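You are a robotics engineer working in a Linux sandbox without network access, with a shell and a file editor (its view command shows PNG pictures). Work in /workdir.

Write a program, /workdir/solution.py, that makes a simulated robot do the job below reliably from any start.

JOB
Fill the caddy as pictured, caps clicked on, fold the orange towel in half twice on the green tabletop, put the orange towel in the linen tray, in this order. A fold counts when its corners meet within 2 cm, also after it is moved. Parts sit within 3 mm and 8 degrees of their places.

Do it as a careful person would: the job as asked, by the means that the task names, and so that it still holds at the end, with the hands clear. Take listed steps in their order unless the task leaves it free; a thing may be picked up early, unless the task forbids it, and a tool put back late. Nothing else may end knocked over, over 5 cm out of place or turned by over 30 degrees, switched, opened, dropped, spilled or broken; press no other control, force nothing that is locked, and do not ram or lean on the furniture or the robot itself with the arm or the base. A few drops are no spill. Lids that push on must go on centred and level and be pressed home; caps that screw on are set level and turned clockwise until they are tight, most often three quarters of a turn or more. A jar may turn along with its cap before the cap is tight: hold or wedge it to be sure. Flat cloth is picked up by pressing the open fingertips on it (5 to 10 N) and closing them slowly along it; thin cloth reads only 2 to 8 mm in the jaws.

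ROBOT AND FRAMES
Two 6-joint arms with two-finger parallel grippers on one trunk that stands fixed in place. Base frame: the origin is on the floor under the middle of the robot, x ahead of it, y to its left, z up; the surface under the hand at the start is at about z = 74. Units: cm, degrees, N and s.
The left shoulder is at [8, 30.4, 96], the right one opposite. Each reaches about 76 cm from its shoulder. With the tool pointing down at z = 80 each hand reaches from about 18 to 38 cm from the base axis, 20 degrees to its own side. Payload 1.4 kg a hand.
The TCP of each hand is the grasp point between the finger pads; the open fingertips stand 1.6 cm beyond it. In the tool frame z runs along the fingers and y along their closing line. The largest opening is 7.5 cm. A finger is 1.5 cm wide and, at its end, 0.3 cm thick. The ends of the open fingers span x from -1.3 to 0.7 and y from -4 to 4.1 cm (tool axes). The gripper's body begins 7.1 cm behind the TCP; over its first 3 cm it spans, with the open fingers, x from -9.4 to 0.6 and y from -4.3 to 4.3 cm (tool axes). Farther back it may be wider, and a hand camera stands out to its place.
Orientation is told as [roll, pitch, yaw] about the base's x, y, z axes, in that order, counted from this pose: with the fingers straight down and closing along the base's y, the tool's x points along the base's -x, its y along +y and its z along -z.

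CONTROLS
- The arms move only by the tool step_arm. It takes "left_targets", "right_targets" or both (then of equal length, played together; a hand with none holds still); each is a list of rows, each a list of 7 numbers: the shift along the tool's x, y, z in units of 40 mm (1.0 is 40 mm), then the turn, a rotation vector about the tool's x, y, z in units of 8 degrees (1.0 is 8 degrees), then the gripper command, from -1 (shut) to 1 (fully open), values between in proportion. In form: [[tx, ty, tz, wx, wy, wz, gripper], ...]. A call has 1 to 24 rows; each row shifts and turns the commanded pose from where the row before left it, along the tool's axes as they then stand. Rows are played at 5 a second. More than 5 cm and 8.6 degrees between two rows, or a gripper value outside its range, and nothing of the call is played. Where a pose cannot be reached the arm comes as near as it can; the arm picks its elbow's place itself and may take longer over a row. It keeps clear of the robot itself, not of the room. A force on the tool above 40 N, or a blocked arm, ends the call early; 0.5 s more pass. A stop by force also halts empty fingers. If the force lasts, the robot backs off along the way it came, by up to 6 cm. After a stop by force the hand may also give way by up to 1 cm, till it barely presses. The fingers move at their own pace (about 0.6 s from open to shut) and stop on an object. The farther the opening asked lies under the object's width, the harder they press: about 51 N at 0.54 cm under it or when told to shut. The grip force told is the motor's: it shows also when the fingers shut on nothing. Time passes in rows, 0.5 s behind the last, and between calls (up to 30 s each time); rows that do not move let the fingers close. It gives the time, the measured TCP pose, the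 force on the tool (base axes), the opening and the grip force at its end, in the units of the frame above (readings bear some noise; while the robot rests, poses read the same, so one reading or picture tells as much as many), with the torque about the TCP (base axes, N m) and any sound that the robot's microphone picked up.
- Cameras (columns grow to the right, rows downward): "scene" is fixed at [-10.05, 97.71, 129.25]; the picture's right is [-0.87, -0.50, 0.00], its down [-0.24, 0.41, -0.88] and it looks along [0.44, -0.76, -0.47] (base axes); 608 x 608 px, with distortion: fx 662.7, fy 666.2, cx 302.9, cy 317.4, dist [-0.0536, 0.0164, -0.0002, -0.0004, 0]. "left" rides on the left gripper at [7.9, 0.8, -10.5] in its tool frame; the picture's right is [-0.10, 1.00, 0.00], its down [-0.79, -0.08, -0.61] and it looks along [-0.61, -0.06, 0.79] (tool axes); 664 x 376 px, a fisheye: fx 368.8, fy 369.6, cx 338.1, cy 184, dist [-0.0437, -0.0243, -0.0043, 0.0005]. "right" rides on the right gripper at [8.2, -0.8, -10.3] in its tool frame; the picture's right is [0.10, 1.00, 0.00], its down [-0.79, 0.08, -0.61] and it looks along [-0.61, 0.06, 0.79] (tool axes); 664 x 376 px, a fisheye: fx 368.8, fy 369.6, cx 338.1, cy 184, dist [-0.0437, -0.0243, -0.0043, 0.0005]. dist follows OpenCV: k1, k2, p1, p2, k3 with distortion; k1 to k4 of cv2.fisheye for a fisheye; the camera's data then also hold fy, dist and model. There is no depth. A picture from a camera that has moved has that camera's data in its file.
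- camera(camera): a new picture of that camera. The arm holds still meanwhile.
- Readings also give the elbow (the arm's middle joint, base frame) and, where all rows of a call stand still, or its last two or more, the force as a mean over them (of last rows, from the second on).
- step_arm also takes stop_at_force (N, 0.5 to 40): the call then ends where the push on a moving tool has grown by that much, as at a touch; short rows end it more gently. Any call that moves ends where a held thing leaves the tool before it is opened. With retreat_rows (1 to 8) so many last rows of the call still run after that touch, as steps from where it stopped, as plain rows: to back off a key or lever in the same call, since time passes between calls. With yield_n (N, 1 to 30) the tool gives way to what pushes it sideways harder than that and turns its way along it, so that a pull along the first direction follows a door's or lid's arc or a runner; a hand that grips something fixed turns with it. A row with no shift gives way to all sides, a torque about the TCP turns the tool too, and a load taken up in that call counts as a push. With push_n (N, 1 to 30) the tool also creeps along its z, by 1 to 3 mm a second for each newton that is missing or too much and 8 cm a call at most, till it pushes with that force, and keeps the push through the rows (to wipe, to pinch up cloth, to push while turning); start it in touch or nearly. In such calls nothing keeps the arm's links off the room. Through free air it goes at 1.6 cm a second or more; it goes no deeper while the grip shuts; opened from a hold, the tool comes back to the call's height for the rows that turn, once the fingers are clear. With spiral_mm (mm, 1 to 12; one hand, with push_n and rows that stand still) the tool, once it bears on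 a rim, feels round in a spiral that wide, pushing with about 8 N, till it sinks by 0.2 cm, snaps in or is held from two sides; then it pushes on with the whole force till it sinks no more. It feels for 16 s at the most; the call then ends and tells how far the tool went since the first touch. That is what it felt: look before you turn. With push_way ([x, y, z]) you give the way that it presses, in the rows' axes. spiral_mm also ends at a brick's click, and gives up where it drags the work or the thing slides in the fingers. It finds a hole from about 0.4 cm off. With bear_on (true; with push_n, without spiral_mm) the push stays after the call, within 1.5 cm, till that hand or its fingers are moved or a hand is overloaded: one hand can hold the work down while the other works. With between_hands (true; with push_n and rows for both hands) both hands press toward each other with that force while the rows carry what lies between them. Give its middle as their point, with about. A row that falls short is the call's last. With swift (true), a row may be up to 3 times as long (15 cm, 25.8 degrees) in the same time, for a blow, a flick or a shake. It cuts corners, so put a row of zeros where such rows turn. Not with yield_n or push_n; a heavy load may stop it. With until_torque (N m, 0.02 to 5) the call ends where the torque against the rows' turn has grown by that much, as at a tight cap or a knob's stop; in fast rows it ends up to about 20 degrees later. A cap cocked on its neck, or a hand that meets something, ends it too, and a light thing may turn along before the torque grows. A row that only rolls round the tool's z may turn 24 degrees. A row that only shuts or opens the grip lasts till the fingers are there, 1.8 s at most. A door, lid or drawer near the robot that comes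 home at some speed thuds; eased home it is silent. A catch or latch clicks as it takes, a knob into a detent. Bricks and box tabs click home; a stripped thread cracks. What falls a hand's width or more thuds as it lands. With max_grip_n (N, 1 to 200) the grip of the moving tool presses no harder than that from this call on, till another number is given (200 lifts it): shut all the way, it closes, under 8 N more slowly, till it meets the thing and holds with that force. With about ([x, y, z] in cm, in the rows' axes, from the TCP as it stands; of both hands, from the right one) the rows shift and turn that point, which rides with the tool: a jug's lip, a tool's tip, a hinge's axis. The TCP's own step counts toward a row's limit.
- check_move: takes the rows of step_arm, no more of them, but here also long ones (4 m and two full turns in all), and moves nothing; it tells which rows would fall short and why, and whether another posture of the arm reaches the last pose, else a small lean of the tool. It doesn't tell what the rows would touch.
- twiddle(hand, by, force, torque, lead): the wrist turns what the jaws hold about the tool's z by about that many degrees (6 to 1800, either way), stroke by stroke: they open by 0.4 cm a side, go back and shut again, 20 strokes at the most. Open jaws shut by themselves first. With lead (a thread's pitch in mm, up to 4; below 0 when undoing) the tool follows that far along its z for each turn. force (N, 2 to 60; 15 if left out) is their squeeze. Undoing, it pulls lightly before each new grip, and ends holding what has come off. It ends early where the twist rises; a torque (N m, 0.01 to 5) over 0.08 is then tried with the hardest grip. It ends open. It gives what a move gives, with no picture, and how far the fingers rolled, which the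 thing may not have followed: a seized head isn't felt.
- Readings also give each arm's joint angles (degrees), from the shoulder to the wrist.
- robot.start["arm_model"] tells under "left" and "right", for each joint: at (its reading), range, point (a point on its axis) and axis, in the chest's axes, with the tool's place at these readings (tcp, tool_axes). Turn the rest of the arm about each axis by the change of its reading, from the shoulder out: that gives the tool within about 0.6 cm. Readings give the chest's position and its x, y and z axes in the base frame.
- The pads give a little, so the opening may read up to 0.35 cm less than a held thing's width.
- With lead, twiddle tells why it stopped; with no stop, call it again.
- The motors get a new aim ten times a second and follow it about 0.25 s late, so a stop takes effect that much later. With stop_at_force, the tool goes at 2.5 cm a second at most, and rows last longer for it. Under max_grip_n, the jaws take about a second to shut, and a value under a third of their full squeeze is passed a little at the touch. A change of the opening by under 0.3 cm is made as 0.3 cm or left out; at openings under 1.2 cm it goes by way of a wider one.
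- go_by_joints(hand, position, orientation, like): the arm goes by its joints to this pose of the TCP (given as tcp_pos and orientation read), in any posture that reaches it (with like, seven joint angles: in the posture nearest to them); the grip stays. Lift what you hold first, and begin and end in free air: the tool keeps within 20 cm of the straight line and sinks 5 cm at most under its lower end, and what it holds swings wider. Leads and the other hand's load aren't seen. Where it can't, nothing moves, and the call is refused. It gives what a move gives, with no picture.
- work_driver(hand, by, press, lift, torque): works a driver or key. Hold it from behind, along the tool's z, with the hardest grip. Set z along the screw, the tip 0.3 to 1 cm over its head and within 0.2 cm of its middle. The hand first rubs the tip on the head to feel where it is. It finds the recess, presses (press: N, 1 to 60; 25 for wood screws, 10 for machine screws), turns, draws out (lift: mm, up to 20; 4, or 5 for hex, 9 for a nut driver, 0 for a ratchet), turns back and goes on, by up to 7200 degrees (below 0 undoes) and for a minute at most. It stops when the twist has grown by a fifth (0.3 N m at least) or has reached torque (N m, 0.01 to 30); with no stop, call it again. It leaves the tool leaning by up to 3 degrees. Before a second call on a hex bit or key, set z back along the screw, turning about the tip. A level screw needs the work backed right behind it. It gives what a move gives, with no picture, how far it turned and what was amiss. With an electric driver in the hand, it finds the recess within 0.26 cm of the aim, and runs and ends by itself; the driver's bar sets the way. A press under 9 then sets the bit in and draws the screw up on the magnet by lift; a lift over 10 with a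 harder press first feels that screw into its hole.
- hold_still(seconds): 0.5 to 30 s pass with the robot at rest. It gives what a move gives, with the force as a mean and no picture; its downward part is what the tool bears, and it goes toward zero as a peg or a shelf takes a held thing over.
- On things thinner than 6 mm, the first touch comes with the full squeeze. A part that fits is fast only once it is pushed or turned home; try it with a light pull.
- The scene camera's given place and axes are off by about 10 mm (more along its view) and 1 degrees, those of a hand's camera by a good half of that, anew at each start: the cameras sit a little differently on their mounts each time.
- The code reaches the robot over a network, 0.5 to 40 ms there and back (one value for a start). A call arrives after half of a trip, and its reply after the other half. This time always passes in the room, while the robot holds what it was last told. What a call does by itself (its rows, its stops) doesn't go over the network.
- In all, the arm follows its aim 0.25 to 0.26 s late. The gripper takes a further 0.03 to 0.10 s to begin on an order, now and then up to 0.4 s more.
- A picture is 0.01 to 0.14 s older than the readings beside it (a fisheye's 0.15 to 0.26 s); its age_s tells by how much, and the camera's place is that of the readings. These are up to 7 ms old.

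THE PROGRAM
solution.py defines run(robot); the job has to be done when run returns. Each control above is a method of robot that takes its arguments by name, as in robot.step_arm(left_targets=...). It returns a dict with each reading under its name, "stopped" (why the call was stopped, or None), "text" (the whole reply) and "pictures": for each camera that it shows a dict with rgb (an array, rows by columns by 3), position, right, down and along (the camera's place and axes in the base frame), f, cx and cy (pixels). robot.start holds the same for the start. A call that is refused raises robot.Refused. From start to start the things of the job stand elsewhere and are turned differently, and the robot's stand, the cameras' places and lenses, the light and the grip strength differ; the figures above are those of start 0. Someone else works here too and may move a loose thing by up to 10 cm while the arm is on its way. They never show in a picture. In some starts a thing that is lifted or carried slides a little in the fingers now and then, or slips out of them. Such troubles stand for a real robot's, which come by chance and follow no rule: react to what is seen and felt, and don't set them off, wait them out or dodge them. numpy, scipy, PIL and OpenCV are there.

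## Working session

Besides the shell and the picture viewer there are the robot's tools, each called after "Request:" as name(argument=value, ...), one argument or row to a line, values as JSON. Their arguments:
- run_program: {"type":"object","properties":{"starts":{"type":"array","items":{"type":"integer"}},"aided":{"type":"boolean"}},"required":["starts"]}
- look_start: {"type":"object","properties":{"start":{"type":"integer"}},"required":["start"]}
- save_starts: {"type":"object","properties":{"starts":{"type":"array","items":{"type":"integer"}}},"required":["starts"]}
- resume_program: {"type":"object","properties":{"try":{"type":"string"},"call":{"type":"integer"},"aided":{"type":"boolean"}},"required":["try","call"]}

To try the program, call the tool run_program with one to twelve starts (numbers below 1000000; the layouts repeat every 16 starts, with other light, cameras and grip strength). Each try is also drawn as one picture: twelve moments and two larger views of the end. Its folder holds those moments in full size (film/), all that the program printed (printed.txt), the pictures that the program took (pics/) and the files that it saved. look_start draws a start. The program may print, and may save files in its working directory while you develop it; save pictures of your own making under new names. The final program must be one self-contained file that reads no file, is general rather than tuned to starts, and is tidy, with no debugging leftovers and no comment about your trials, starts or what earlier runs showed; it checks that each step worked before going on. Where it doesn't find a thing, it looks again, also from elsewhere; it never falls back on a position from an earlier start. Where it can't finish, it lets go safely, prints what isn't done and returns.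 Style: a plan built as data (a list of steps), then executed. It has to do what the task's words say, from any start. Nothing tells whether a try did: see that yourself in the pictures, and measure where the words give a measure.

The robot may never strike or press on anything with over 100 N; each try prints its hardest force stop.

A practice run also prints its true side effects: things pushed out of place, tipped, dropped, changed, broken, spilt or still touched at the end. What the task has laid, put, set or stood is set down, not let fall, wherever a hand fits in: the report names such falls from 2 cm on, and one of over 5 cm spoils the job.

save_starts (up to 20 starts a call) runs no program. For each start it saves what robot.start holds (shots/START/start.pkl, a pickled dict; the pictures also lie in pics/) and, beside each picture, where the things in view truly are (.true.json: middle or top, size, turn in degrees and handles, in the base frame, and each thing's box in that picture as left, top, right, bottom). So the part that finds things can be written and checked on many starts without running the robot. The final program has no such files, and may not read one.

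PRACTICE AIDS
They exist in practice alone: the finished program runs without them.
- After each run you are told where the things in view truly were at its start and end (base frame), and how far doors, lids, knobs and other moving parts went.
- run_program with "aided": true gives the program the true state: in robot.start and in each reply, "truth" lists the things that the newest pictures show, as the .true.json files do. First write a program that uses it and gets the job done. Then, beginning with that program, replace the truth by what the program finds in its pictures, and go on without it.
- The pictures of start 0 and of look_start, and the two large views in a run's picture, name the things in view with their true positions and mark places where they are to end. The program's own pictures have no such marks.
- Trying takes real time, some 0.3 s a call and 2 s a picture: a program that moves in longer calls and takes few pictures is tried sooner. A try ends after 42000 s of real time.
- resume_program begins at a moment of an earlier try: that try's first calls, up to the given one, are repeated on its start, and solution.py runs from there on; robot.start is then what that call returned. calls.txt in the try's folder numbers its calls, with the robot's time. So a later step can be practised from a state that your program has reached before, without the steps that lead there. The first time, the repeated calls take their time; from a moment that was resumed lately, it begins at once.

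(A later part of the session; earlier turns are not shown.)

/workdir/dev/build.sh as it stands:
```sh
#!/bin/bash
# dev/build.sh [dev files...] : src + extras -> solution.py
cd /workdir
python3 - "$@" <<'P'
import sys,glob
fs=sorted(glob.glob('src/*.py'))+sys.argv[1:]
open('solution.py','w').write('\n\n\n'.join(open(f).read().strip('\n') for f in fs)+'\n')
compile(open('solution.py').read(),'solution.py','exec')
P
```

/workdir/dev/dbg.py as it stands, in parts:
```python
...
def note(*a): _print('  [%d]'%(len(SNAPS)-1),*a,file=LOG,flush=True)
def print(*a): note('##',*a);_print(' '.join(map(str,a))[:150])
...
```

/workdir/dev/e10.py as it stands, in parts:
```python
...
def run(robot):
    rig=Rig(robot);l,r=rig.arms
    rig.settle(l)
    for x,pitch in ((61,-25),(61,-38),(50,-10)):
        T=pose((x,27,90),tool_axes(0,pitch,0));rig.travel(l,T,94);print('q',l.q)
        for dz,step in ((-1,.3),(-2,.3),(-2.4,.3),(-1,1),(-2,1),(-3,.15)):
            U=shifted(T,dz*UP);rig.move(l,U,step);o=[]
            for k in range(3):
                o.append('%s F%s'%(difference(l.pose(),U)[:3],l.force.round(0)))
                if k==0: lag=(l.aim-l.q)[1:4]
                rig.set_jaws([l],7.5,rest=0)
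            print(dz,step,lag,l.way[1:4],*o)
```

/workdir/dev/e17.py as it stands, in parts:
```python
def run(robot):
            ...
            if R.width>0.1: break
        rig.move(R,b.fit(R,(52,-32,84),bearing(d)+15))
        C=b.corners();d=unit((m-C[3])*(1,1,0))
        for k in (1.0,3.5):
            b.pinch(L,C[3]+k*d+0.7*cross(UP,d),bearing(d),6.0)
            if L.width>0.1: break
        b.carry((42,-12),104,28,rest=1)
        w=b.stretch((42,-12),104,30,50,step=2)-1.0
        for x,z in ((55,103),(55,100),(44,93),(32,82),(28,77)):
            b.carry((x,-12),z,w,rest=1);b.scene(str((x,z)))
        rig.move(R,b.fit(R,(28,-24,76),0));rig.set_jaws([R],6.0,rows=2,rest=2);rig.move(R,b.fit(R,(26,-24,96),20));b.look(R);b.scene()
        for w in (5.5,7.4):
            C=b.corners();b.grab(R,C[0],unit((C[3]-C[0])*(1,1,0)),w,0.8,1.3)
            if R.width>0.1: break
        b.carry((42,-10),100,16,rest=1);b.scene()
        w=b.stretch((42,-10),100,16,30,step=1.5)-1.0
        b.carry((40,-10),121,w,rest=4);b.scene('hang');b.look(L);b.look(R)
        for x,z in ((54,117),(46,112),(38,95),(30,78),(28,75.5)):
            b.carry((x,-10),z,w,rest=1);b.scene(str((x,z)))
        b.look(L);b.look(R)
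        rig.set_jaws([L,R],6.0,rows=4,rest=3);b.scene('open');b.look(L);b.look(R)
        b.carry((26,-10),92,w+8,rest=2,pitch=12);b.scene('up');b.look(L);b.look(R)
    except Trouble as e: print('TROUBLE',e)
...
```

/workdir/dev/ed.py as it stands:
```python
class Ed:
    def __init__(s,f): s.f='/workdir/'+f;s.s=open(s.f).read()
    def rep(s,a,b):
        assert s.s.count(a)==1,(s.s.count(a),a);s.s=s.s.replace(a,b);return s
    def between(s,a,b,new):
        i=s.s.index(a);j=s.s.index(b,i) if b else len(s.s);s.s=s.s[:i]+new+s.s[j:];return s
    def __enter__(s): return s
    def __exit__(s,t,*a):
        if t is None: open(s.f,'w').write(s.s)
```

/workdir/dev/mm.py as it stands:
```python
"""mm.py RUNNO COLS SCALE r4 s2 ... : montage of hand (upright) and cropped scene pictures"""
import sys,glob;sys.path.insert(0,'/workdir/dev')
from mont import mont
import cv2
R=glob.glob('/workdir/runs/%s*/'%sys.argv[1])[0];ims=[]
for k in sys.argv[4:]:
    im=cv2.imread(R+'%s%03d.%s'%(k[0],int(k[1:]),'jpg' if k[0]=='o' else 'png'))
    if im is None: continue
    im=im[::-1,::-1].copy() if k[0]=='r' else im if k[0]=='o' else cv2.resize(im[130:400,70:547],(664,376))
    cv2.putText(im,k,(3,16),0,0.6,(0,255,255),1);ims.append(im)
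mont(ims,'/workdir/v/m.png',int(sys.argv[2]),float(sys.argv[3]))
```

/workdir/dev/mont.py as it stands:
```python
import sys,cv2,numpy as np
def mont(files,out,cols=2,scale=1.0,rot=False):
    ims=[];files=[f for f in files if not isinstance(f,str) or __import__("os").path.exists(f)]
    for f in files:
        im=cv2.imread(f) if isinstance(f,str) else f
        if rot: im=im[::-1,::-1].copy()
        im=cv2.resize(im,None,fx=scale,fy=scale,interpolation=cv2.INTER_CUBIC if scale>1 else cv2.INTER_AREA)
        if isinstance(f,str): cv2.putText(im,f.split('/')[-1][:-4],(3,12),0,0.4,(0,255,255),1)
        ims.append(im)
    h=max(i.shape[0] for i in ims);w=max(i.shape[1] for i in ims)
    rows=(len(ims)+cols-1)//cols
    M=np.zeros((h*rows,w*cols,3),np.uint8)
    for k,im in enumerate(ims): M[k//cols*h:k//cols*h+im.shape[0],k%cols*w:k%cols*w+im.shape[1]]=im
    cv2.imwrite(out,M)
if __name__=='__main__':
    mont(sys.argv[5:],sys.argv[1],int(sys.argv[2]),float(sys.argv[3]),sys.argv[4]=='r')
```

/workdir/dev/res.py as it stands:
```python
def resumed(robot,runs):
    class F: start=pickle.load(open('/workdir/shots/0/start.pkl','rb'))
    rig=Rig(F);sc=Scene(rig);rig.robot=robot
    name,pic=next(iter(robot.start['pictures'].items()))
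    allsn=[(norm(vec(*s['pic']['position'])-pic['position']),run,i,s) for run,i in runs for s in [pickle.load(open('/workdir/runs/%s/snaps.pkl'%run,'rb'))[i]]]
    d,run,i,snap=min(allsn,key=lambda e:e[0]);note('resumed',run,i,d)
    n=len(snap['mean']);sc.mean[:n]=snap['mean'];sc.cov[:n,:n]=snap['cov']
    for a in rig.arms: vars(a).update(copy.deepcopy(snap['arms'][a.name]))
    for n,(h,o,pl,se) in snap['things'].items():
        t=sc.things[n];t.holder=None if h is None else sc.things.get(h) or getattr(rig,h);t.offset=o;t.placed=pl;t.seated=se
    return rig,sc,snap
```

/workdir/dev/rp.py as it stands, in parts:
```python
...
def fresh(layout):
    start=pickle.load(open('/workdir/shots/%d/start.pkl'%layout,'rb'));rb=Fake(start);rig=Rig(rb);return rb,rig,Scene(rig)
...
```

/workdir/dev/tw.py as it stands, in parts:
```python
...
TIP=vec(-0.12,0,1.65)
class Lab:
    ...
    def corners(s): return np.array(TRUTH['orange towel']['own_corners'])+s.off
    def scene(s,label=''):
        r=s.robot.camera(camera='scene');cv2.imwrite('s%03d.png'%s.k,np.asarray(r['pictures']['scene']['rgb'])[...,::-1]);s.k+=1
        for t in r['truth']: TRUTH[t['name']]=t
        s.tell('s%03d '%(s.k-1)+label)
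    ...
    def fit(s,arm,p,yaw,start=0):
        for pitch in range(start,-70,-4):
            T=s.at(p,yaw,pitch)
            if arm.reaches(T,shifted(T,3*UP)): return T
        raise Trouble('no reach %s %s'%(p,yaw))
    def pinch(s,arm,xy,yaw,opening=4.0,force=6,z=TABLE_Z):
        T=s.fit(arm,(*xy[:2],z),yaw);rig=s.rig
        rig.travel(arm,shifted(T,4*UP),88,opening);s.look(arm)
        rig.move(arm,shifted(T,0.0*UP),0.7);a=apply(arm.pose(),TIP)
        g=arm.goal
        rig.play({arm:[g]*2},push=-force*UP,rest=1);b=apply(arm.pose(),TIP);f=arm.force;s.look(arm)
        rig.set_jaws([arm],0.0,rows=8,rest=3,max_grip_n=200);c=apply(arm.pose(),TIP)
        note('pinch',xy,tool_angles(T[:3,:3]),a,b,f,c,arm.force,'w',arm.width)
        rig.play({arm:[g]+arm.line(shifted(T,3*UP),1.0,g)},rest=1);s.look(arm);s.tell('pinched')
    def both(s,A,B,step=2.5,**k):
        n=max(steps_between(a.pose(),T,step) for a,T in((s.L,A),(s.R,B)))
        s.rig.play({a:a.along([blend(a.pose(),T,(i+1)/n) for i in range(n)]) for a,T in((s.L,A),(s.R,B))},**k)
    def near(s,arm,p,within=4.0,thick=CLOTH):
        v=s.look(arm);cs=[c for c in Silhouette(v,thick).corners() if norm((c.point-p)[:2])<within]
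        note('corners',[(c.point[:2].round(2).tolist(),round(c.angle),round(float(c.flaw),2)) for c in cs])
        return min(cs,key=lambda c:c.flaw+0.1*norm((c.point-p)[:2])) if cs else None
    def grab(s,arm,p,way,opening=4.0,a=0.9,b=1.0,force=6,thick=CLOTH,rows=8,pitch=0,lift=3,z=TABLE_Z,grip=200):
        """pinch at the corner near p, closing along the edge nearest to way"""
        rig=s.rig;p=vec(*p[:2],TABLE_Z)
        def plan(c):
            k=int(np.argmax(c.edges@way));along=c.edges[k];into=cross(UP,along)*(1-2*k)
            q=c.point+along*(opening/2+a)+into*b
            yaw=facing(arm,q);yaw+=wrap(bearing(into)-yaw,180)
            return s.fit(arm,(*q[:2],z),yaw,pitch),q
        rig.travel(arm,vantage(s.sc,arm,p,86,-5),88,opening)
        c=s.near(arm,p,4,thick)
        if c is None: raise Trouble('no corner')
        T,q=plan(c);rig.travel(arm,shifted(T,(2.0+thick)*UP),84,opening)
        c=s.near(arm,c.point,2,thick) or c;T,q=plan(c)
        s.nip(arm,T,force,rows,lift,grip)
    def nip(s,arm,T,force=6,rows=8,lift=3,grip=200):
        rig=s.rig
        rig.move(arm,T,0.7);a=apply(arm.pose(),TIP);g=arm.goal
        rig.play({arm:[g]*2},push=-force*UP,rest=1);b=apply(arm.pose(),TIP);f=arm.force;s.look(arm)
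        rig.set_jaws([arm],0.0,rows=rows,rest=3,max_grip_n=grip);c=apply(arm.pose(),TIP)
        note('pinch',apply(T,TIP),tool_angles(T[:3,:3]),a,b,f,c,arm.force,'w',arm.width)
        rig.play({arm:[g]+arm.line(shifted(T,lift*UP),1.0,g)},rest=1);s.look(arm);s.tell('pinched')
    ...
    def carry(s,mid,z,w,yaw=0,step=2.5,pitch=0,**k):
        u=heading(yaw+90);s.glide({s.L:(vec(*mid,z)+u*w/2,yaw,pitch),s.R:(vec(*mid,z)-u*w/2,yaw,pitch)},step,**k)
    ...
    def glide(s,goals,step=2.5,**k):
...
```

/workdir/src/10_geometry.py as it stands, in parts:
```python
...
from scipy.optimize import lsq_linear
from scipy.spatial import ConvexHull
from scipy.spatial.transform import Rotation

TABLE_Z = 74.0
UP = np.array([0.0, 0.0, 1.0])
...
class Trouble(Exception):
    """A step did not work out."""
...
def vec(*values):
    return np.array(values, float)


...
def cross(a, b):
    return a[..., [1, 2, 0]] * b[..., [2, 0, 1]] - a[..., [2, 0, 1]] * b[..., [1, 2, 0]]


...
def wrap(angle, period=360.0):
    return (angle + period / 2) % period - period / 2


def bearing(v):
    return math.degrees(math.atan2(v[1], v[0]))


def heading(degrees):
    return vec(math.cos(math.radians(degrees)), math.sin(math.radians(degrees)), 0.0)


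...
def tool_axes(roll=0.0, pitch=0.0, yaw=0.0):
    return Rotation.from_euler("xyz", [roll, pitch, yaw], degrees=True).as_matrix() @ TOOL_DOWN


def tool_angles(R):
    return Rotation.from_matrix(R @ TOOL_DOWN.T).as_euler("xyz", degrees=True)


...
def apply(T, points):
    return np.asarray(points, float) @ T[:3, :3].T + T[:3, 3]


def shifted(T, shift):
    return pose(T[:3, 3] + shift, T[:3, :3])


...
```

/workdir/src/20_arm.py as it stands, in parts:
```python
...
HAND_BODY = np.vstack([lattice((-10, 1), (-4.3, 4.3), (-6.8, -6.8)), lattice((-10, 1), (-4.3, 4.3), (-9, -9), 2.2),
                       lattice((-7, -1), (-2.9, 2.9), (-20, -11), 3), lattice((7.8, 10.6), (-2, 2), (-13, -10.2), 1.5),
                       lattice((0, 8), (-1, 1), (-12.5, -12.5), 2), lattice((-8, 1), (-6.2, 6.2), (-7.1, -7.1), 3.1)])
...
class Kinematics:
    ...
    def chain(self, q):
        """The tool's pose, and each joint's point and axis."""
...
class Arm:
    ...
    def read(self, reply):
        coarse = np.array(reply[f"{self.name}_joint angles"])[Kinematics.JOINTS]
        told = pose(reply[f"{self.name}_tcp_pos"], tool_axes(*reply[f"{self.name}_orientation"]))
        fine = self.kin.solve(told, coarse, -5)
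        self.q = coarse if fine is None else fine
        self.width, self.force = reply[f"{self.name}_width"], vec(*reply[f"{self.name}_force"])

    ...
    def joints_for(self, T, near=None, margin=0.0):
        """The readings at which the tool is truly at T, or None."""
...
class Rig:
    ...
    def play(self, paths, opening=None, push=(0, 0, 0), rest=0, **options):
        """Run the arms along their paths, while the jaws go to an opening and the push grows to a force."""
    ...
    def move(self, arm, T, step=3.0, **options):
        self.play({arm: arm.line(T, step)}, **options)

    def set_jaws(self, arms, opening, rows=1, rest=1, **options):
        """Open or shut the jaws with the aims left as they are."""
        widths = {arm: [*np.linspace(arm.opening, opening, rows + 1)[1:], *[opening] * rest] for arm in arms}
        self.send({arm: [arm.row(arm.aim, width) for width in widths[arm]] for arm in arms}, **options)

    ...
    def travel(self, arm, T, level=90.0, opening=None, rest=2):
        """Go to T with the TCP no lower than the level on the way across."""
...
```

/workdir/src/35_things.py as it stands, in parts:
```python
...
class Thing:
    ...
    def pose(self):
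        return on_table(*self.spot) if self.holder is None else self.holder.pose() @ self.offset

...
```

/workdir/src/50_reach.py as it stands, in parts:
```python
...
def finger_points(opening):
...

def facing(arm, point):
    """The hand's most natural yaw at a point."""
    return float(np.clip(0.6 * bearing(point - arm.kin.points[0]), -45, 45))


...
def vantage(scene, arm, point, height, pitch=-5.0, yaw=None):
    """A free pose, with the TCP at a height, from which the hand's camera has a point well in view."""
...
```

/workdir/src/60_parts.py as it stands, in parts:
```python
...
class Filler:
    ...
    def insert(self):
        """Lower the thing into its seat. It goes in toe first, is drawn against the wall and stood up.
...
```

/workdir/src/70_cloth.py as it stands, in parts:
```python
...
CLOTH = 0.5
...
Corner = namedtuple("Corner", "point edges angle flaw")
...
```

View /workdir/v/m.png

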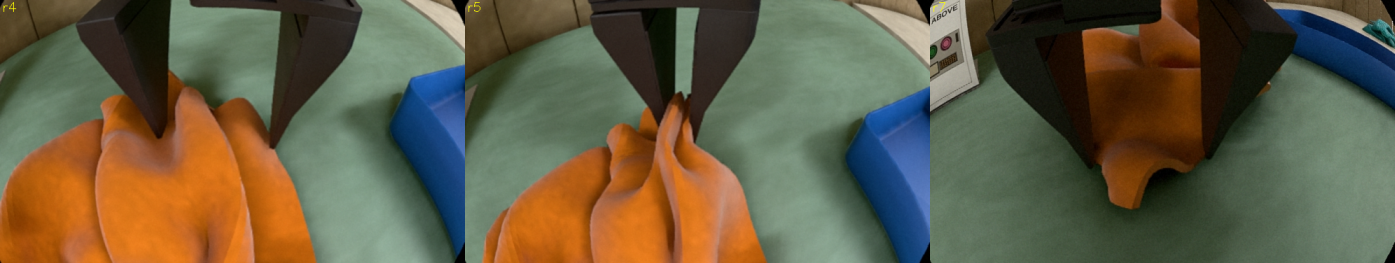

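```bash
cd /workdir && python3 - <<'P'
import sys;sys.path.insert(0,'dev')
from ed import Ed
with Ed('dev/tw.py') as e:
    e.between("        rig.move(arm,shifted(T,0.0*UP),0.7)","    def both(","        s.nip(arm,T,force)\n")
    e.rep("        rig.set_jaws([arm],0.0,rows=rows,rest=3,max_grip_n=grip);c=apply(arm.pose(),TIP)\n","""        for k in range(3):
            try: rig.set_jaws([arm],0.0,rows=rows,rest=2,max_grip_n=grip);break
            except Stopped as e:
                note('w',arm.width);arm.adrift=False;arm.opening=arm.width;rig.play({arm:[g]},push=-force*UP);rows=max(1,int(arm.width/1.0))
        c=apply(arm.pose(),TIP)
""")
P
sed -n 20,28p dev/tw.py; dev/build.sh dev/dbg.py dev/res.py dev/tw.py dev/e17.py
```

```text
        R=tool_axes(roll,pitch,yaw);return pose(vec(*p)-R@TIP,R)
    def fit(s,arm,p,yaw,start=0):
        for pitch in range(start,-70,-4):
            T=s.at(p,yaw,pitch)
            if arm.reaches(T,shifted(T,3*UP)): return T
        raise Trouble('no reach %s %s'%(p,yaw))
    def pinch(s,arm,xy,yaw,opening=4.0,force=6,z=TABLE_Z):
        T=s.fit(arm,(*xy[:2],z),yaw);rig=s.rig
        rig.travel(arm,shifted(T,4*UP),88,opening);s.look(arm)
```

Request:
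resume_program(
  try="018_start19",
  call=321,
  aided=true,
)

```text
start 19: the program ran to its end; ended at 533 s after 49 calls; force stops 0; side effects: kit towel is still touched; picture: runs/027_start19/film.png
truly, at the start (base frame, cm): shampoo bottle middle [37.7, 28.3, 79.1], turned 106.0 degrees; shower gel bottle middle [30.6, 25.3, 79.1], turned -142.0 degrees; conditioner bottle middle [23.1, 5.9, 79.1], turned -79.0 degrees; tooth mug middle [50.5, 47.9, 77.5], turned 121.0 degrees; guest soap middle [30.7, 37.0, 75.1], turned -88.0 degrees; small nail brush middle [21.4, 41.3, 75.2], turned -54.0 degrees; shower coin middle [31.2, 18.2, 75.8], turned -92.0 degrees; blue bottle cap middle [21.6, 31.5, 75.0], turned -120.0 degrees; green bottle cap middle [22.4, 26.7, 75.0], turned 0.0 degrees; pink bottle cap middle [32.9, 11.2, 75.0], turned -81.0 degrees; orange towel middle [49.4, -18.9, 76.1], its own corners [[45.7, -14.4, 74.2], [60.3, -21.5, 74.3], [56.8, -29.7, 74.9], [37.4, -12.3, 74.3]], 25% lying open; green tabletop top [52.0, -11.0, 74.0], turned 90.0 degrees; kit basket top [37.2, -47.9, 74.4], turned -92.0 degrees; token holder middle [31.4, 18.2, 74.7], turned -92.0 degrees; shower caddy middle [50.0, 26.5, 75.7], turned -90.0 degrees; linen tray middle [37.2, -47.9, 76.2], turned -92.0 degrees
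truly, at the end (base frame, cm): shampoo bottle middle [53.3, 33.8, 79.9], turned 109.0 degrees; shower gel bottle middle [53.3, 27.6, 79.9], turned -134.0 degrees; conditioner bottle middle [53.4, 21.3, 79.9], turned -46.0 degrees; tooth mug middle [47.0, 34.3, 78.3], turned 111.0 degrees; guest soap middle [46.8, 28.2, 75.9], turned -90.0 degrees; small nail brush middle [46.8, 21.6, 76.1], turned -90.0 degrees; shower coin middle [53.3, 16.9, 76.1], turned -90.0 degrees; blue bottle cap middle [53.3, 33.8, 84.9], turned 110.0 degrees; green bottle cap middle [53.3, 27.6, 84.9], turned 106.0 degrees; pink bottle cap middle [53.4, 21.3, 84.9], turned -70.0 degrees; orange towel middle [28.5, -11.9, 75.4], its own corners [[46.6, 0.8, 74.4], [33.7, -24.5, 74.5], [26.4, -31.0, 74.3], [24.7, 6.1, 79.7]], 45% lying open; green tabletop top [52.0, -11.0, 74.0], turned 90.0 degrees; token holder middle [31.3, 18.3, 74.7], turned -92.0 degrees; shower caddy middle [50.1, 26.6, 75.7], turned -90.0 degrees; leaflet middle [69.6, 19.9, 87.3], turned -85.0 degrees
TROUBLE the arm did not follow
```

```bash
cd /workdir; tail -n +6 runs/027_start19/log.txt | cut -c1-200 | grep -v span;  grep span runs/027_start19/log.txt | cut -c1-25 | tr '\n' ' '
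```

```text
  [4] pinch [ 55.65 -27.61  74.  ] [  0.    -4.   -26.89] [ 55.47 -27.62  74.8 ] [ 55.51 -27.65  74.31] [-0.5 -0.3 10.5] [ 56.02 -26.88  74.61] [-6.2  0.1 10.6] w 1.06
  [5] pinched [[46.4, -14.7, 74.2], [60.1, -23.2, 74.3], [58.6, -27.9, 77.4], [38.1, -12.6, 74.3]] 81.3 0.23 L [30.31 44.06 97.33] 7.5 R [ 55.65 -27.4   77.12] 1.01
  [7] pinch [ 39.3  -12.52  74.  ] [  0.   -16.   -29.56] [ 38.98 -12.38  74.87] [ 39.12 -12.45  74.68] [-3.3  1.  11.1] [ 39.91 -12.56  74.73] [-5.9  6.8 11.7] w 0.76
  [8] pinched [[46.5, -14.8, 74.3], [56.2, -33.1, 77.7], [55.2, -32.7, 83.9], [36.4, -10.7, 78.3]] 88.0 0.24 L [ 39.37 -12.19  76.46] 0.74 R [ 52.18 -32.11  83.86] 1.01
  [8] s001 (55, 103) [[56.0, 1.7, 81.1], [61.7, -30.5, 98.3], [57.9, -29.9, 103.6], [50.9, 6.7, 103.5]] 105.7 0.19 L [ 54.82   6.87 102.36] 0.72 R [ 54.72 -30.28 102.65] 0.99
  [8] s002 (55, 100) [[57.3, 1.7, 78.8], [61.5, -30.8, 95.1], [58.0, -30.1, 100.5], [51.0, 6.0, 101.6]] 102.7 0.2 L [ 54.95   6.25 100.41] 0.72 R [ 54.81 -30.5   99.66] 0.99
  [8] s003 (44, 93) [[47.2, 1.6, 74.3], [48.5, -30.7, 86.6], [47.0, -30.1, 92.8], [41.1, 5.7, 95.8]] 97.1 0.17 L [44.18  6.35 93.18] 0.7 R [ 43.79 -30.36  92.98] 0.99
  [8] s004 (32, 82) [[47.4, 1.1, 74.4], [37.1, -31.0, 75.7], [35.5, -30.4, 81.9], [29.5, 5.3, 85.1]] 86.1 0.32 L [32.38  5.94 82.32] 0.7 R [ 32.42 -30.44  82.23] 0.99
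  [8] s005 (28, 77) [[47.3, 0.3, 74.4], [34.7, -30.2, 74.3], [31.1, -30.4, 76.5], [25.3, 5.7, 79.8]] 81.2 0.4 L [28.06  6.29 76.99] 0.7 R [ 27.98 -30.41  76.83] 0.99
  [9] s006  [[47.3, 0.5, 74.4], [34.4, -24.8, 74.5], [27.1, -31.3, 74.3], [25.4, 5.8, 79.7]] 79.9 0.45 L [28.17  6.41 76.97] 0.7 R [ 26.01 -23.79  96.2 ] 5.97
  [9] ASTRAY ['right hand out of reach, approached as far as the arm can: row 8 (row 8: the arm would meet the other arm; short by 3.0 cm and 0.0 degrees)'] [array([ 4.09, 11.2 , -8.35, -4.87,  0.44, 
  [9] ## TROUBLE the arm did not follow
  [8] span 30 29.91 [-4.9   [8] span 32 31.87 [ 6.1   [8] span 34 34.04 [ 5.3   [8] span 36 35.71 [ 3.5   [8] span 38 37.21 [-5.    [8] span 40 38.19 [ 6.  
```

```bash
cd /workdir; python3 dev/mm.py 027 3 0.7 s1 s3 s4 s5 s6 r9
```

```text
(no output)
```

View /workdir/v/m.png

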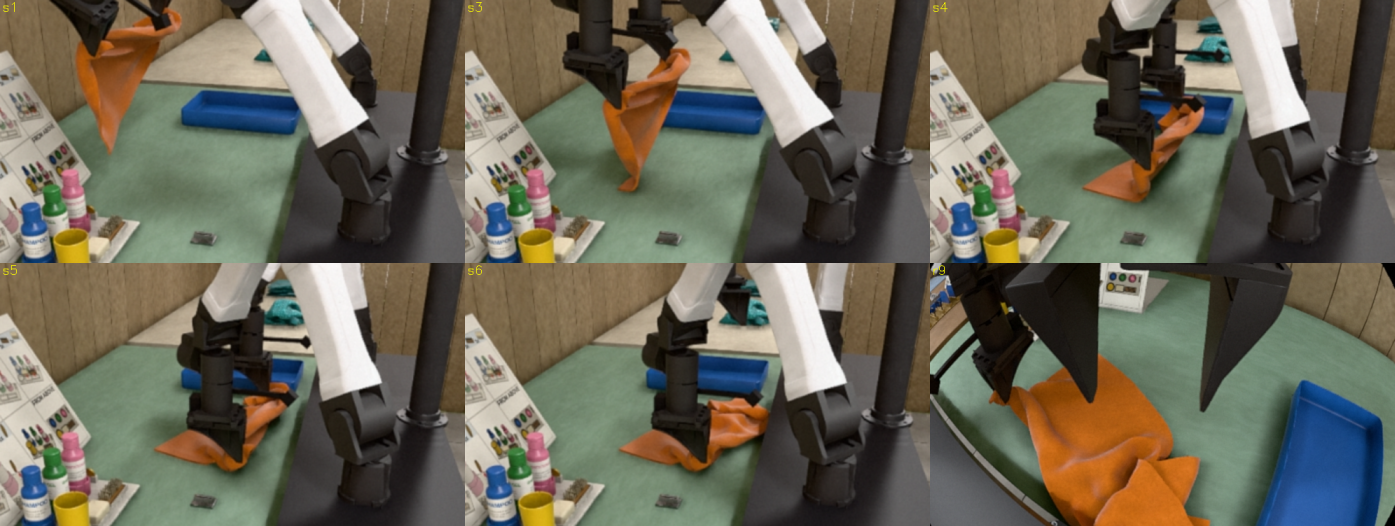

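```bash
cd /workdir
python3 - <<'P'
import sys;sys.path.insert(0,'dev')
from ed import Ed
with Ed('src/10_geometry.py') as e:
    e.rep("from scipy.spatial import ConvexHull\n","from scipy.spatial import ConvexHull\nfrom scipy.spatial.distance import cdist\n")
with Ed('src/50_reach.py') as e:
    e.rep("def facing(arm, point):",'''def bulk(arm, q):
    """Balls that make up an arm at these joint angles: their middles and radii."""
    T, joints, _ = arm.kin.chain(q)
    hand = apply(T, np.vstack([HAND_BODY, finger_points(5.0)[::4]]))
    links = np.vstack([np.linspace(joints[i], joints[i + 1], count) for i, count in ((2, 9), (3, 3), (4, 3))])
    return np.vstack([hand, links]), np.r_[np.zeros(len(hand)), np.full(len(links), 4.5)]


def apart(arm, T, other, q=None):
    """How far an arm with its hand at T keeps from the other arm."""
    joints = arm.joints_for(T)
    if joints is None:
        return -math.inf
    (mine, sizes), (theirs, their_sizes) = bulk(arm, joints), bulk(other, other.here if q is None else q)
    return (cdist(mine, theirs) - sizes[:, None] - their_sizes).min()


def facing(arm, point):''')
with Ed('dev/tw.py') as e:
    e.between("    def grab(","    def nip(",'''    def grab(s,arm,p,way,opening=4.0,a=0.9,b=1.0,force=6,thick=CLOTH,rows=8,pitch=0,lift=3,z=TABLE_Z,grip=200,first=None):
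        """pinch at the corner near p, closing along the edge nearest to way"""
        rig=s.rig;p=vec(*p[:2],TABLE_Z);other=s.L if arm is s.R else s.R
        def plan(c):
            k=int(np.argmax(c.edges@way));along=c.edges[k];into=cross(UP,along)*(1-2*k)
            q=c.point+along*(opening/2+a)+into*b
            yaw=facing(arm,q);yaw+=wrap(bearing(into)-yaw,180)
            return s.fit(arm,(*q[:2],z),yaw,pitch),q
        if first is None:
            rig.travel(arm,vantage(s.sc,arm,p,86,-5),88,opening);c=s.near(arm,p,4,thick)
        else: c=first
        if c is None: raise Trouble('no corner')
        T,q=plan(c);note('apart',apart(arm,T,other),apart(arm,shifted(T,10*UP),other),tool_angles(T[:3,:3]));rig.travel(arm,shifted(T,(2.0+thick)*UP),84,opening)
        c=s.near(arm,c.point,2,thick) or c;T,q=plan(c)
        s.nip(arm,T,force,rows,lift,grip)
''')
with Ed('dev/e17.py') as e:
    e.between("        for x,z in ((55,103)","        b.carry((42,-10),100,16,rest=1)",'''        for x,z in ((55,103),(55,100),(44,93),(32,82)): b.carry((x,-12),z,w)
        b.glide({L:((27,8,77),30,0),R:((29,-24,77),0,0)})
        rig.set_jaws([R],7.4,rows=1,rest=1);rig.move(R,b.fit(R,(34,-24,92),50));b.scene()
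        C=b.corners();c=b.near(R,C[0],5)
        if c is None:
            rig.move(R,b.fit(R,(42,-18,88),70));c=b.near(R,C[0],5)
        if c is None: c=Corner(C[0],np.array([heading(170),heading(260)]),90,0)
        for w in (5.5,7.4):
            b.grab(R,C[0],heading(170),w,0.8,1.3,first=c)
            if R.width>0.1: break
        b.glide({L:((32,10,90),0,0),R:((44,-4,90),30,0)})
''')
P
dev/build.sh dev/dbg.py dev/res.py dev/tw.py dev/e17.py; cat > dev/f5.py <<'P'
exec(open('/workdir/dev/rp.py').read())
rb,rig,sc=fresh(3);TIP=vec(-0.12,0,1.65);L,R=rig.arms
def at(p,yaw,pitch=0): M=tool_axes(0,pitch,yaw);return pose(vec(*p)-M@TIP,M)
for ly in (0,30,60,-45):
  q=L.joints_for(at((27,8,77),ly))
  print(ly,[(y,round(apart(R,at((44,-1,74),y,-8),L,q),1),round(apart(R,at((44,-1,84),y,-8),L,q),1)) for y in (0,30,60,80,-60,-90)])
print([(w,round(apart(R,at((30,-10-w/2,74),0),L,L.joints_for(at((30,-10+w/2,74),0))),1)) for w in (14,16,18,20)])
print([(w,y,round(apart(R,at((30,-10-w/2,74),y),L,L.joints_for(at((30,-10+w/2,74),-y))),1)) for w in (16,18) for y in (-20,20)])
P
python3 dev/f5.py; sed -n 1,200p runs/027_start19/log.txt | grep ASTRAY | cut -c1-100
```

```text
0 [(0, np.float64(0.6), np.float64(-0.2)), (30, np.float64(3.5), np.float64(1.2)), (60, np.float64(3.1), np.float64(1.3)), (80, np.float64(2.6), np.float64(0.4)), (-60, np.float64(0.3), np.float64(-1.1)), (-90, -inf, -inf)]
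30 [(0, np.float64(2.3), np.float64(2.1)), (30, np.float64(4.8), np.float64(2.7)), (60, np.float64(4.3), np.float64(2.8)), (80, np.float64(2.8), np.float64(1.0)), (-60, np.float64(0.6), np.float64(-1.9)), (-90, -inf, -inf)]
60 [(0, np.float64(2.7), np.float64(3.7)), (30, np.float64(7.1), np.float64(4.8)), (60, np.float64(6.8), np.float64(4.8)), (80, np.float64(5.1), np.float64(2.9)), (-60, np.float64(1.3), np.float64(-0.6)), (-90, -inf, -inf)]
-45 [(0, np.float64(0.2), np.float64(-3.3)), (30, np.float64(2.9), np.float64(1.9)), (60, np.float64(2.3), np.float64(1.3)), (80, np.float64(2.0), np.float64(1.4)), (-60, np.float64(0.7), np.float64(1.9)), (-90, -inf, -inf)]
[(14, np.float64(0.3)), (16, np.float64(2.4)), (18, np.float64(4.6)), (20, np.float64(6.7))]
[(16, -20, np.float64(3.3)), (16, 20, np.float64(-0.7)), (18, -20, np.float64(5.3)), (18, 20, np.float64(0.7))]
  [9] ASTRAY ['right hand out of reach, approached as far as the arm can: row 8 (row 8: the arm woul
```

```bash
cd /workdir && sed -i 's/L:((27,8,77),30,0)/L:((27,8,77),55,0)/' dev/e17.py && dev/build.sh dev/dbg.py dev/res.py dev/tw.py dev/e17.py
```

```text
(no output)
```

Request:
resume_program(
  try="018_start19",
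  call=321,
  aided=true,
)

```text
start 19: the program ran to its end; ended at 533 s after 46 calls; force stops 0; side effects: kit towel is still touched; picture: runs/028_start19/film.png
truly, at the start (base frame, cm): shampoo bottle middle [37.7, 28.3, 79.1], turned 106.0 degrees; shower gel bottle middle [30.6, 25.3, 79.1], turned -142.0 degrees; conditioner bottle middle [23.1, 5.9, 79.1], turned -79.0 degrees; tooth mug middle [50.5, 47.9, 77.5], turned 121.0 degrees; guest soap middle [30.7, 37.0, 75.1], turned -88.0 degrees; small nail brush middle [21.4, 41.3, 75.2], turned -54.0 degrees; shower coin middle [31.2, 18.2, 75.8], turned -92.0 degrees; blue bottle cap middle [21.6, 31.5, 75.0], turned -120.0 degrees; green bottle cap middle [22.4, 26.7, 75.0], turned 0.0 degrees; pink bottle cap middle [32.9, 11.2, 75.0], turned -81.0 degrees; orange towel middle [49.4, -18.9, 76.1], its own corners [[45.7, -14.4, 74.2], [60.3, -21.5, 74.3], [56.8, -29.7, 74.9], [37.4, -12.3, 74.3]], 25% lying open; green tabletop top [52.0, -11.0, 74.0], turned 90.0 degrees; kit basket top [37.2, -47.9, 74.4], turned -92.0 degrees; token holder middle [31.4, 18.2, 74.7], turned -92.0 degrees; shower caddy middle [50.0, 26.5, 75.7], turned -90.0 degrees; linen tray middle [37.2, -47.9, 76.2], turned -92.0 degrees
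truly, at the end (base frame, cm): shampoo bottle middle [53.3, 33.8, 79.9], turned 109.0 degrees; shower gel bottle middle [53.3, 27.6, 79.9], turned -134.0 degrees; conditioner bottle middle [53.4, 21.3, 79.9], turned -46.0 degrees; tooth mug middle [47.0, 34.3, 78.3], turned 111.0 degrees; guest soap middle [46.8, 28.2, 75.9], turned -90.0 degrees; small nail brush middle [46.8, 21.6, 76.1], turned -90.0 degrees; shower coin middle [53.3, 16.9, 76.1], turned -90.0 degrees; blue bottle cap middle [53.3, 33.8, 84.9], turned 110.0 degrees; green bottle cap middle [53.3, 27.6, 84.9], turned 106.0 degrees; pink bottle cap middle [53.4, 21.3, 84.9], turned -70.0 degrees; orange towel middle [29.1, -9.4, 75.5], its own corners [[37.5, -1.0, 74.3], [31.5, -27.1, 74.4], [27.6, -27.8, 77.8], [24.0, 5.7, 78.2]], 41% lying open; green tabletop top [52.0, -11.0, 74.0], turned 90.0 degrees; token holder middle [31.3, 18.3, 74.7], turned -92.0 degrees; shower caddy middle [50.1, 26.6, 75.7], turned -90.0 degrees; leaflet middle [69.6, 19.9, 87.3], turned -85.0 degrees; linen tray middle [37.2, -47.9, 76.2], turned -92.0 degrees
TROUBLE the arm did not follow
```

```bash
cd /workdir; tail -n +10 runs/028_start19/log.txt | cut -c1-200 | grep -v span;  grep span runs/028_start19/log.txt | cut -c1-25 | tr '\n' ' '
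```

```text
  [7] pinch [ 39.3  -12.52  74.  ] [  0.   -16.   -29.56] [ 38.89 -12.14  74.9 ] [ 38.83 -12.14  74.75] [-4.2  3.5 13.8] [ 39.39 -12.61  74.76] [ 0.1  1.6 13. ] w 0.74
  [8] pinched [[46.4, -14.7, 74.3], [56.3, -32.8, 77.5], [55.3, -33.0, 84.6], [36.6, -9.4, 76.3]] 87.9 0.25 L [ 39.23 -12.25  76.35] 0.72 R [ 52.15 -32.06  83.69] 1.06
  [8] s001  [[38.2, -1.3, 74.3], [32.2, -27.4, 74.4], [28.3, -28.1, 77.8], [24.7, 5.4, 78.2]] 79.4 0.41 L [27.36  8.06 76.89] 0.68 R [ 33.81 -24.16  91.49] 7.43
  [9] corners []
  [10] corners []
  [10] apart -2.5938271287992976 -3.463043718699649 [ 0.  0. 80.]
  [10] ASTRAY ['right hand out of reach, approached as far as the arm can: row 5 (row 5: the arm would meet the other arm; short by 2.5 cm and 1.0 degrees)'] [array([  7.37,   7.81,   3.86, -12.12,   
  [10] ## TROUBLE the arm did not follow
  [8] span 30 29.69 [-3.7   [8] span 32 31.94 [ 6.4   [8] span 34 33.8 [ 2.7    [8] span 36 35.75 [ 4.5   [8] span 38 36.66 [-1.7 
```

```bash
cd /workdir && python3 dev/mm.py 028 3 0.7 s1 r9 r10
```

```text
(no output)
```

View /workdir/v/m.png

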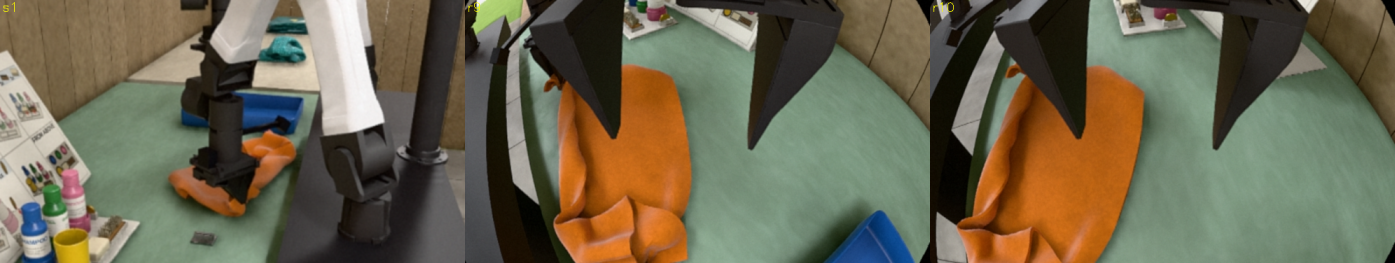

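```bash
cd /workdir
python3 - <<'P'
import sys;sys.path.insert(0,'dev')
from ed import Ed
with Ed('dev/e17.py') as e:
    e.between("        for x,z in ((55,103)","        rig.set_jaws([R],7.4",'''        for k in range(3):
            for x,z in ((55,100),(53,92.5),(42,92),(29,80)): b.carry((x,-12),z,w)
            b.scene();C=b.corners();b.near(R,C[0],8)
            if b.near(L,C[0],5) or C[0][0]>44: break
            b.carry((40,-12),102,w)
        b.glide({L:((27,8,77),55,0),R:((29,-24,77),0,0)})
''')
P
dev/build.sh dev/dbg.py dev/res.py dev/tw.py dev/e17.py
```

```text
(no output)
```

Request:
resume_program(
  try="018_start19",
  call=321,
  aided=true,
)

```text
start 19: the program ran to its end; ended at 554 s after 65 calls; force stops 0; side effects: kit towel is still touched; picture: runs/029_start19/film.png
truly, at the start (base frame, cm): shampoo bottle middle [37.7, 28.3, 79.1], turned 106.0 degrees; shower gel bottle middle [30.6, 25.3, 79.1], turned -142.0 degrees; conditioner bottle middle [23.1, 5.9, 79.1], turned -79.0 degrees; tooth mug middle [50.5, 47.9, 77.5], turned 121.0 degrees; guest soap middle [30.7, 37.0, 75.1], turned -88.0 degrees; small nail brush middle [21.4, 41.3, 75.2], turned -54.0 degrees; shower coin middle [31.2, 18.2, 75.8], turned -92.0 degrees; blue bottle cap middle [21.6, 31.5, 75.0], turned -120.0 degrees; green bottle cap middle [22.4, 26.7, 75.0], turned 0.0 degrees; pink bottle cap middle [32.9, 11.2, 75.0], turned -81.0 degrees; orange towel middle [49.4, -18.9, 76.1], its own corners [[45.7, -14.4, 74.2], [60.3, -21.5, 74.3], [56.8, -29.7, 74.9], [37.4, -12.3, 74.3]], 25% lying open; green tabletop top [52.0, -11.0, 74.0], turned 90.0 degrees; kit basket top [37.2, -47.9, 74.4], turned -92.0 degrees; token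 holder middle [31.4, 18.2, 74.7], turned -92.0 degrees; shower caddy middle [50.0, 26.5, 75.7], turned -90.0 degrees; linen tray middle [37.2, -47.9, 76.2], turned -92.0 degrees
truly, at the end (base frame, cm): shampoo bottle middle [53.3, 33.8, 79.9], turned 109.0 degrees; shower gel bottle middle [53.3, 27.6, 79.9], turned -134.0 degrees; conditioner bottle middle [53.4, 21.3, 79.9], turned -46.0 degrees; tooth mug middle [47.0, 34.3, 78.3], turned 111.0 degrees; guest soap middle [46.8, 28.2, 75.9], turned -90.0 degrees; small nail brush middle [46.8, 21.6, 76.1], turned -90.0 degrees; shower coin middle [53.3, 16.9, 76.1], turned -90.0 degrees; blue bottle cap middle [53.3, 33.8, 84.9], turned 110.0 degrees; green bottle cap middle [53.3, 27.6, 84.9], turned 106.0 degrees; pink bottle cap middle [53.4, 21.3, 84.9], turned -70.0 degrees; orange towel middle [28.7, -11.1, 75.7], its own corners [[30.2, -2.1, 74.3], [33.3, -27.3, 74.5], [25.8, -30.8, 76.0], [24.9, 7.1, 80.1]], 35% lying open; green tabletop top [52.0, -11.0, 74.0], turned 90.0 degrees; token holder middle [31.3, 18.3, 74.7], turned -92.0 degrees; shower caddy middle [50.1, 26.6, 75.7], turned -90.0 degrees; leaflet middle [69.6, 19.9, 87.3], turned -85.0 degrees; linen tray middle [37.2, -47.9, 76.2], turned -92.0 degrees
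TROUBLE the arm did not follow
```

```bash
cd /workdir; tail -n +10 runs/029_start19/log.txt | cut -c1-200 | grep -v span;  grep span runs/029_start19/log.txt | cut -c1-25 | tr '\n' ' '
```

```text
  [8] s001  [[39.5, -7.7, 74.3], [33.5, -29.5, 74.3], [32.4, -30.6, 80.3], [27.6, 6.7, 83.1]] 84.8 0.33 L [29.32  5.93 80.19] 0.78 R [ 29.3  -30.57  80.31] 1.03
  [9] corners []
  [10] corners []
  [10] s002  [[42.4, -8.2, 74.3], [33.3, -29.0, 74.3], [32.4, -30.6, 80.2], [27.3, 6.9, 83.3]] 84.6 0.33 L [29.    6.17 80.26] 0.78 R [ 29.17 -30.58  80.16] 1.03
  [11] corners [([47.3, -3.27], 96, 0.84)]
  [12] corners []
  [12] s003  [[43.7, -8.0, 74.3], [33.4, -29.1, 74.3], [32.3, -30.6, 80.0], [27.8, 6.5, 83.4]] 84.4 0.33 L [29.53  5.79 80.41] 0.76 R [ 29.09 -30.59  79.92] 1.03
  [13] corners [([47.72, -3.48], 84, 0.64)]
  [14] corners []
  [14] s004  [[30.9, -2.5, 74.3], [34.0, -27.6, 74.5], [26.5, -31.1, 76.0], [25.7, 6.9, 80.3]] 80.3 0.35 L [27.01  7.9  77.14] 0.74 R [ 34.11 -24.07  92.17] 7.37
  [15] corners []
  [16] corners []
  [16] apart -2.726797329872288 -1.764606790199232 [ 0.  0. 80.]
  [16] REPLY t 553.9 {'the right forearm leant on something, up to 6 N': ''}
  [16] ASTRAY ['right hand out of reach, approached as far as the arm can: row 6 (row 6: the arm would meet the other arm; short by 3.3 cm and 2.0 degrees)'] [array([  5.56,   7.02,   7.93, -13.56,   
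  [16] ## TROUBLE the arm did not follow
  [8] span 30 29.83 [-5.3   [8] span 32 31.86 [ 7.    [8] span 34 33.91 [ 8.9   [8] span 36 35.61 [ 5.1   [8] span 38 37.13 [-6.2   [8] span 40 38.17 [ 5.6 
```

```bash
cd /workdir && python3 dev/mm.py 029 3 0.7 s1 r9 r10 s3 r13 r14
```

```text
(no output)
```

View /workdir/v/m.png

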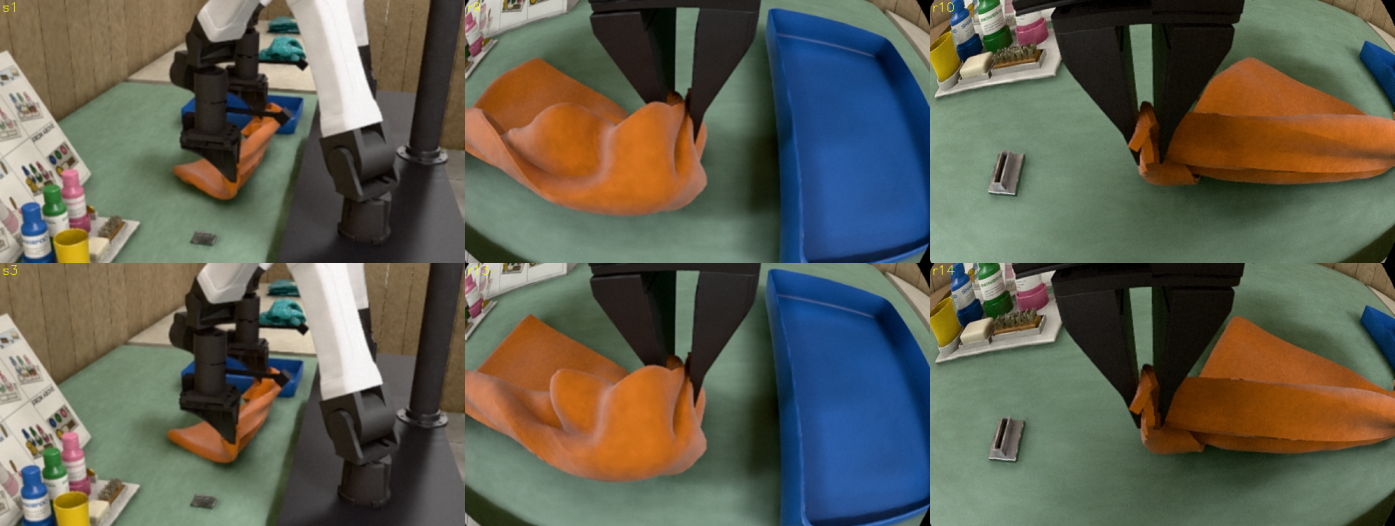

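```bash
cd /workdir
ls runs/027_start19/pics | head -30 | tr '\n' ' '; grep -c . runs/027_start19/calls.txt; tail -8 runs/027_start19/calls.txt; head -3 runs/027_start19/calls.txt
```

```text
366_left.json 366_left.png 369_right.json 369_right.png 371_right.json 371_right.png 373_right.json 373_right.png 374_scene.json 374_scene.png 376_right.json 376_right.png 379_right.json 379_right.png 382_right.json 382_right.png 386_left.json 386_left.png 389_left.json 389_left.png 393_left.json 393_left.png 402_scene.json 402_scene.png 404_scene.json 404_scene.png 406_scene.json 406_scene.png 408_scene.json 408_scene.png 370
363 526.4 s step_arm
364 526.4 s camera
365 527.6 s step_arm
366 529.3 s step_arm
367 531.2 s step_arm
368 531.2 s camera
369 531.3 s camera
370 533.4 s step_arm
1 0.8 s go_by_joints
2 1.5 s go_by_joints
3 3.9 s step_arm
```

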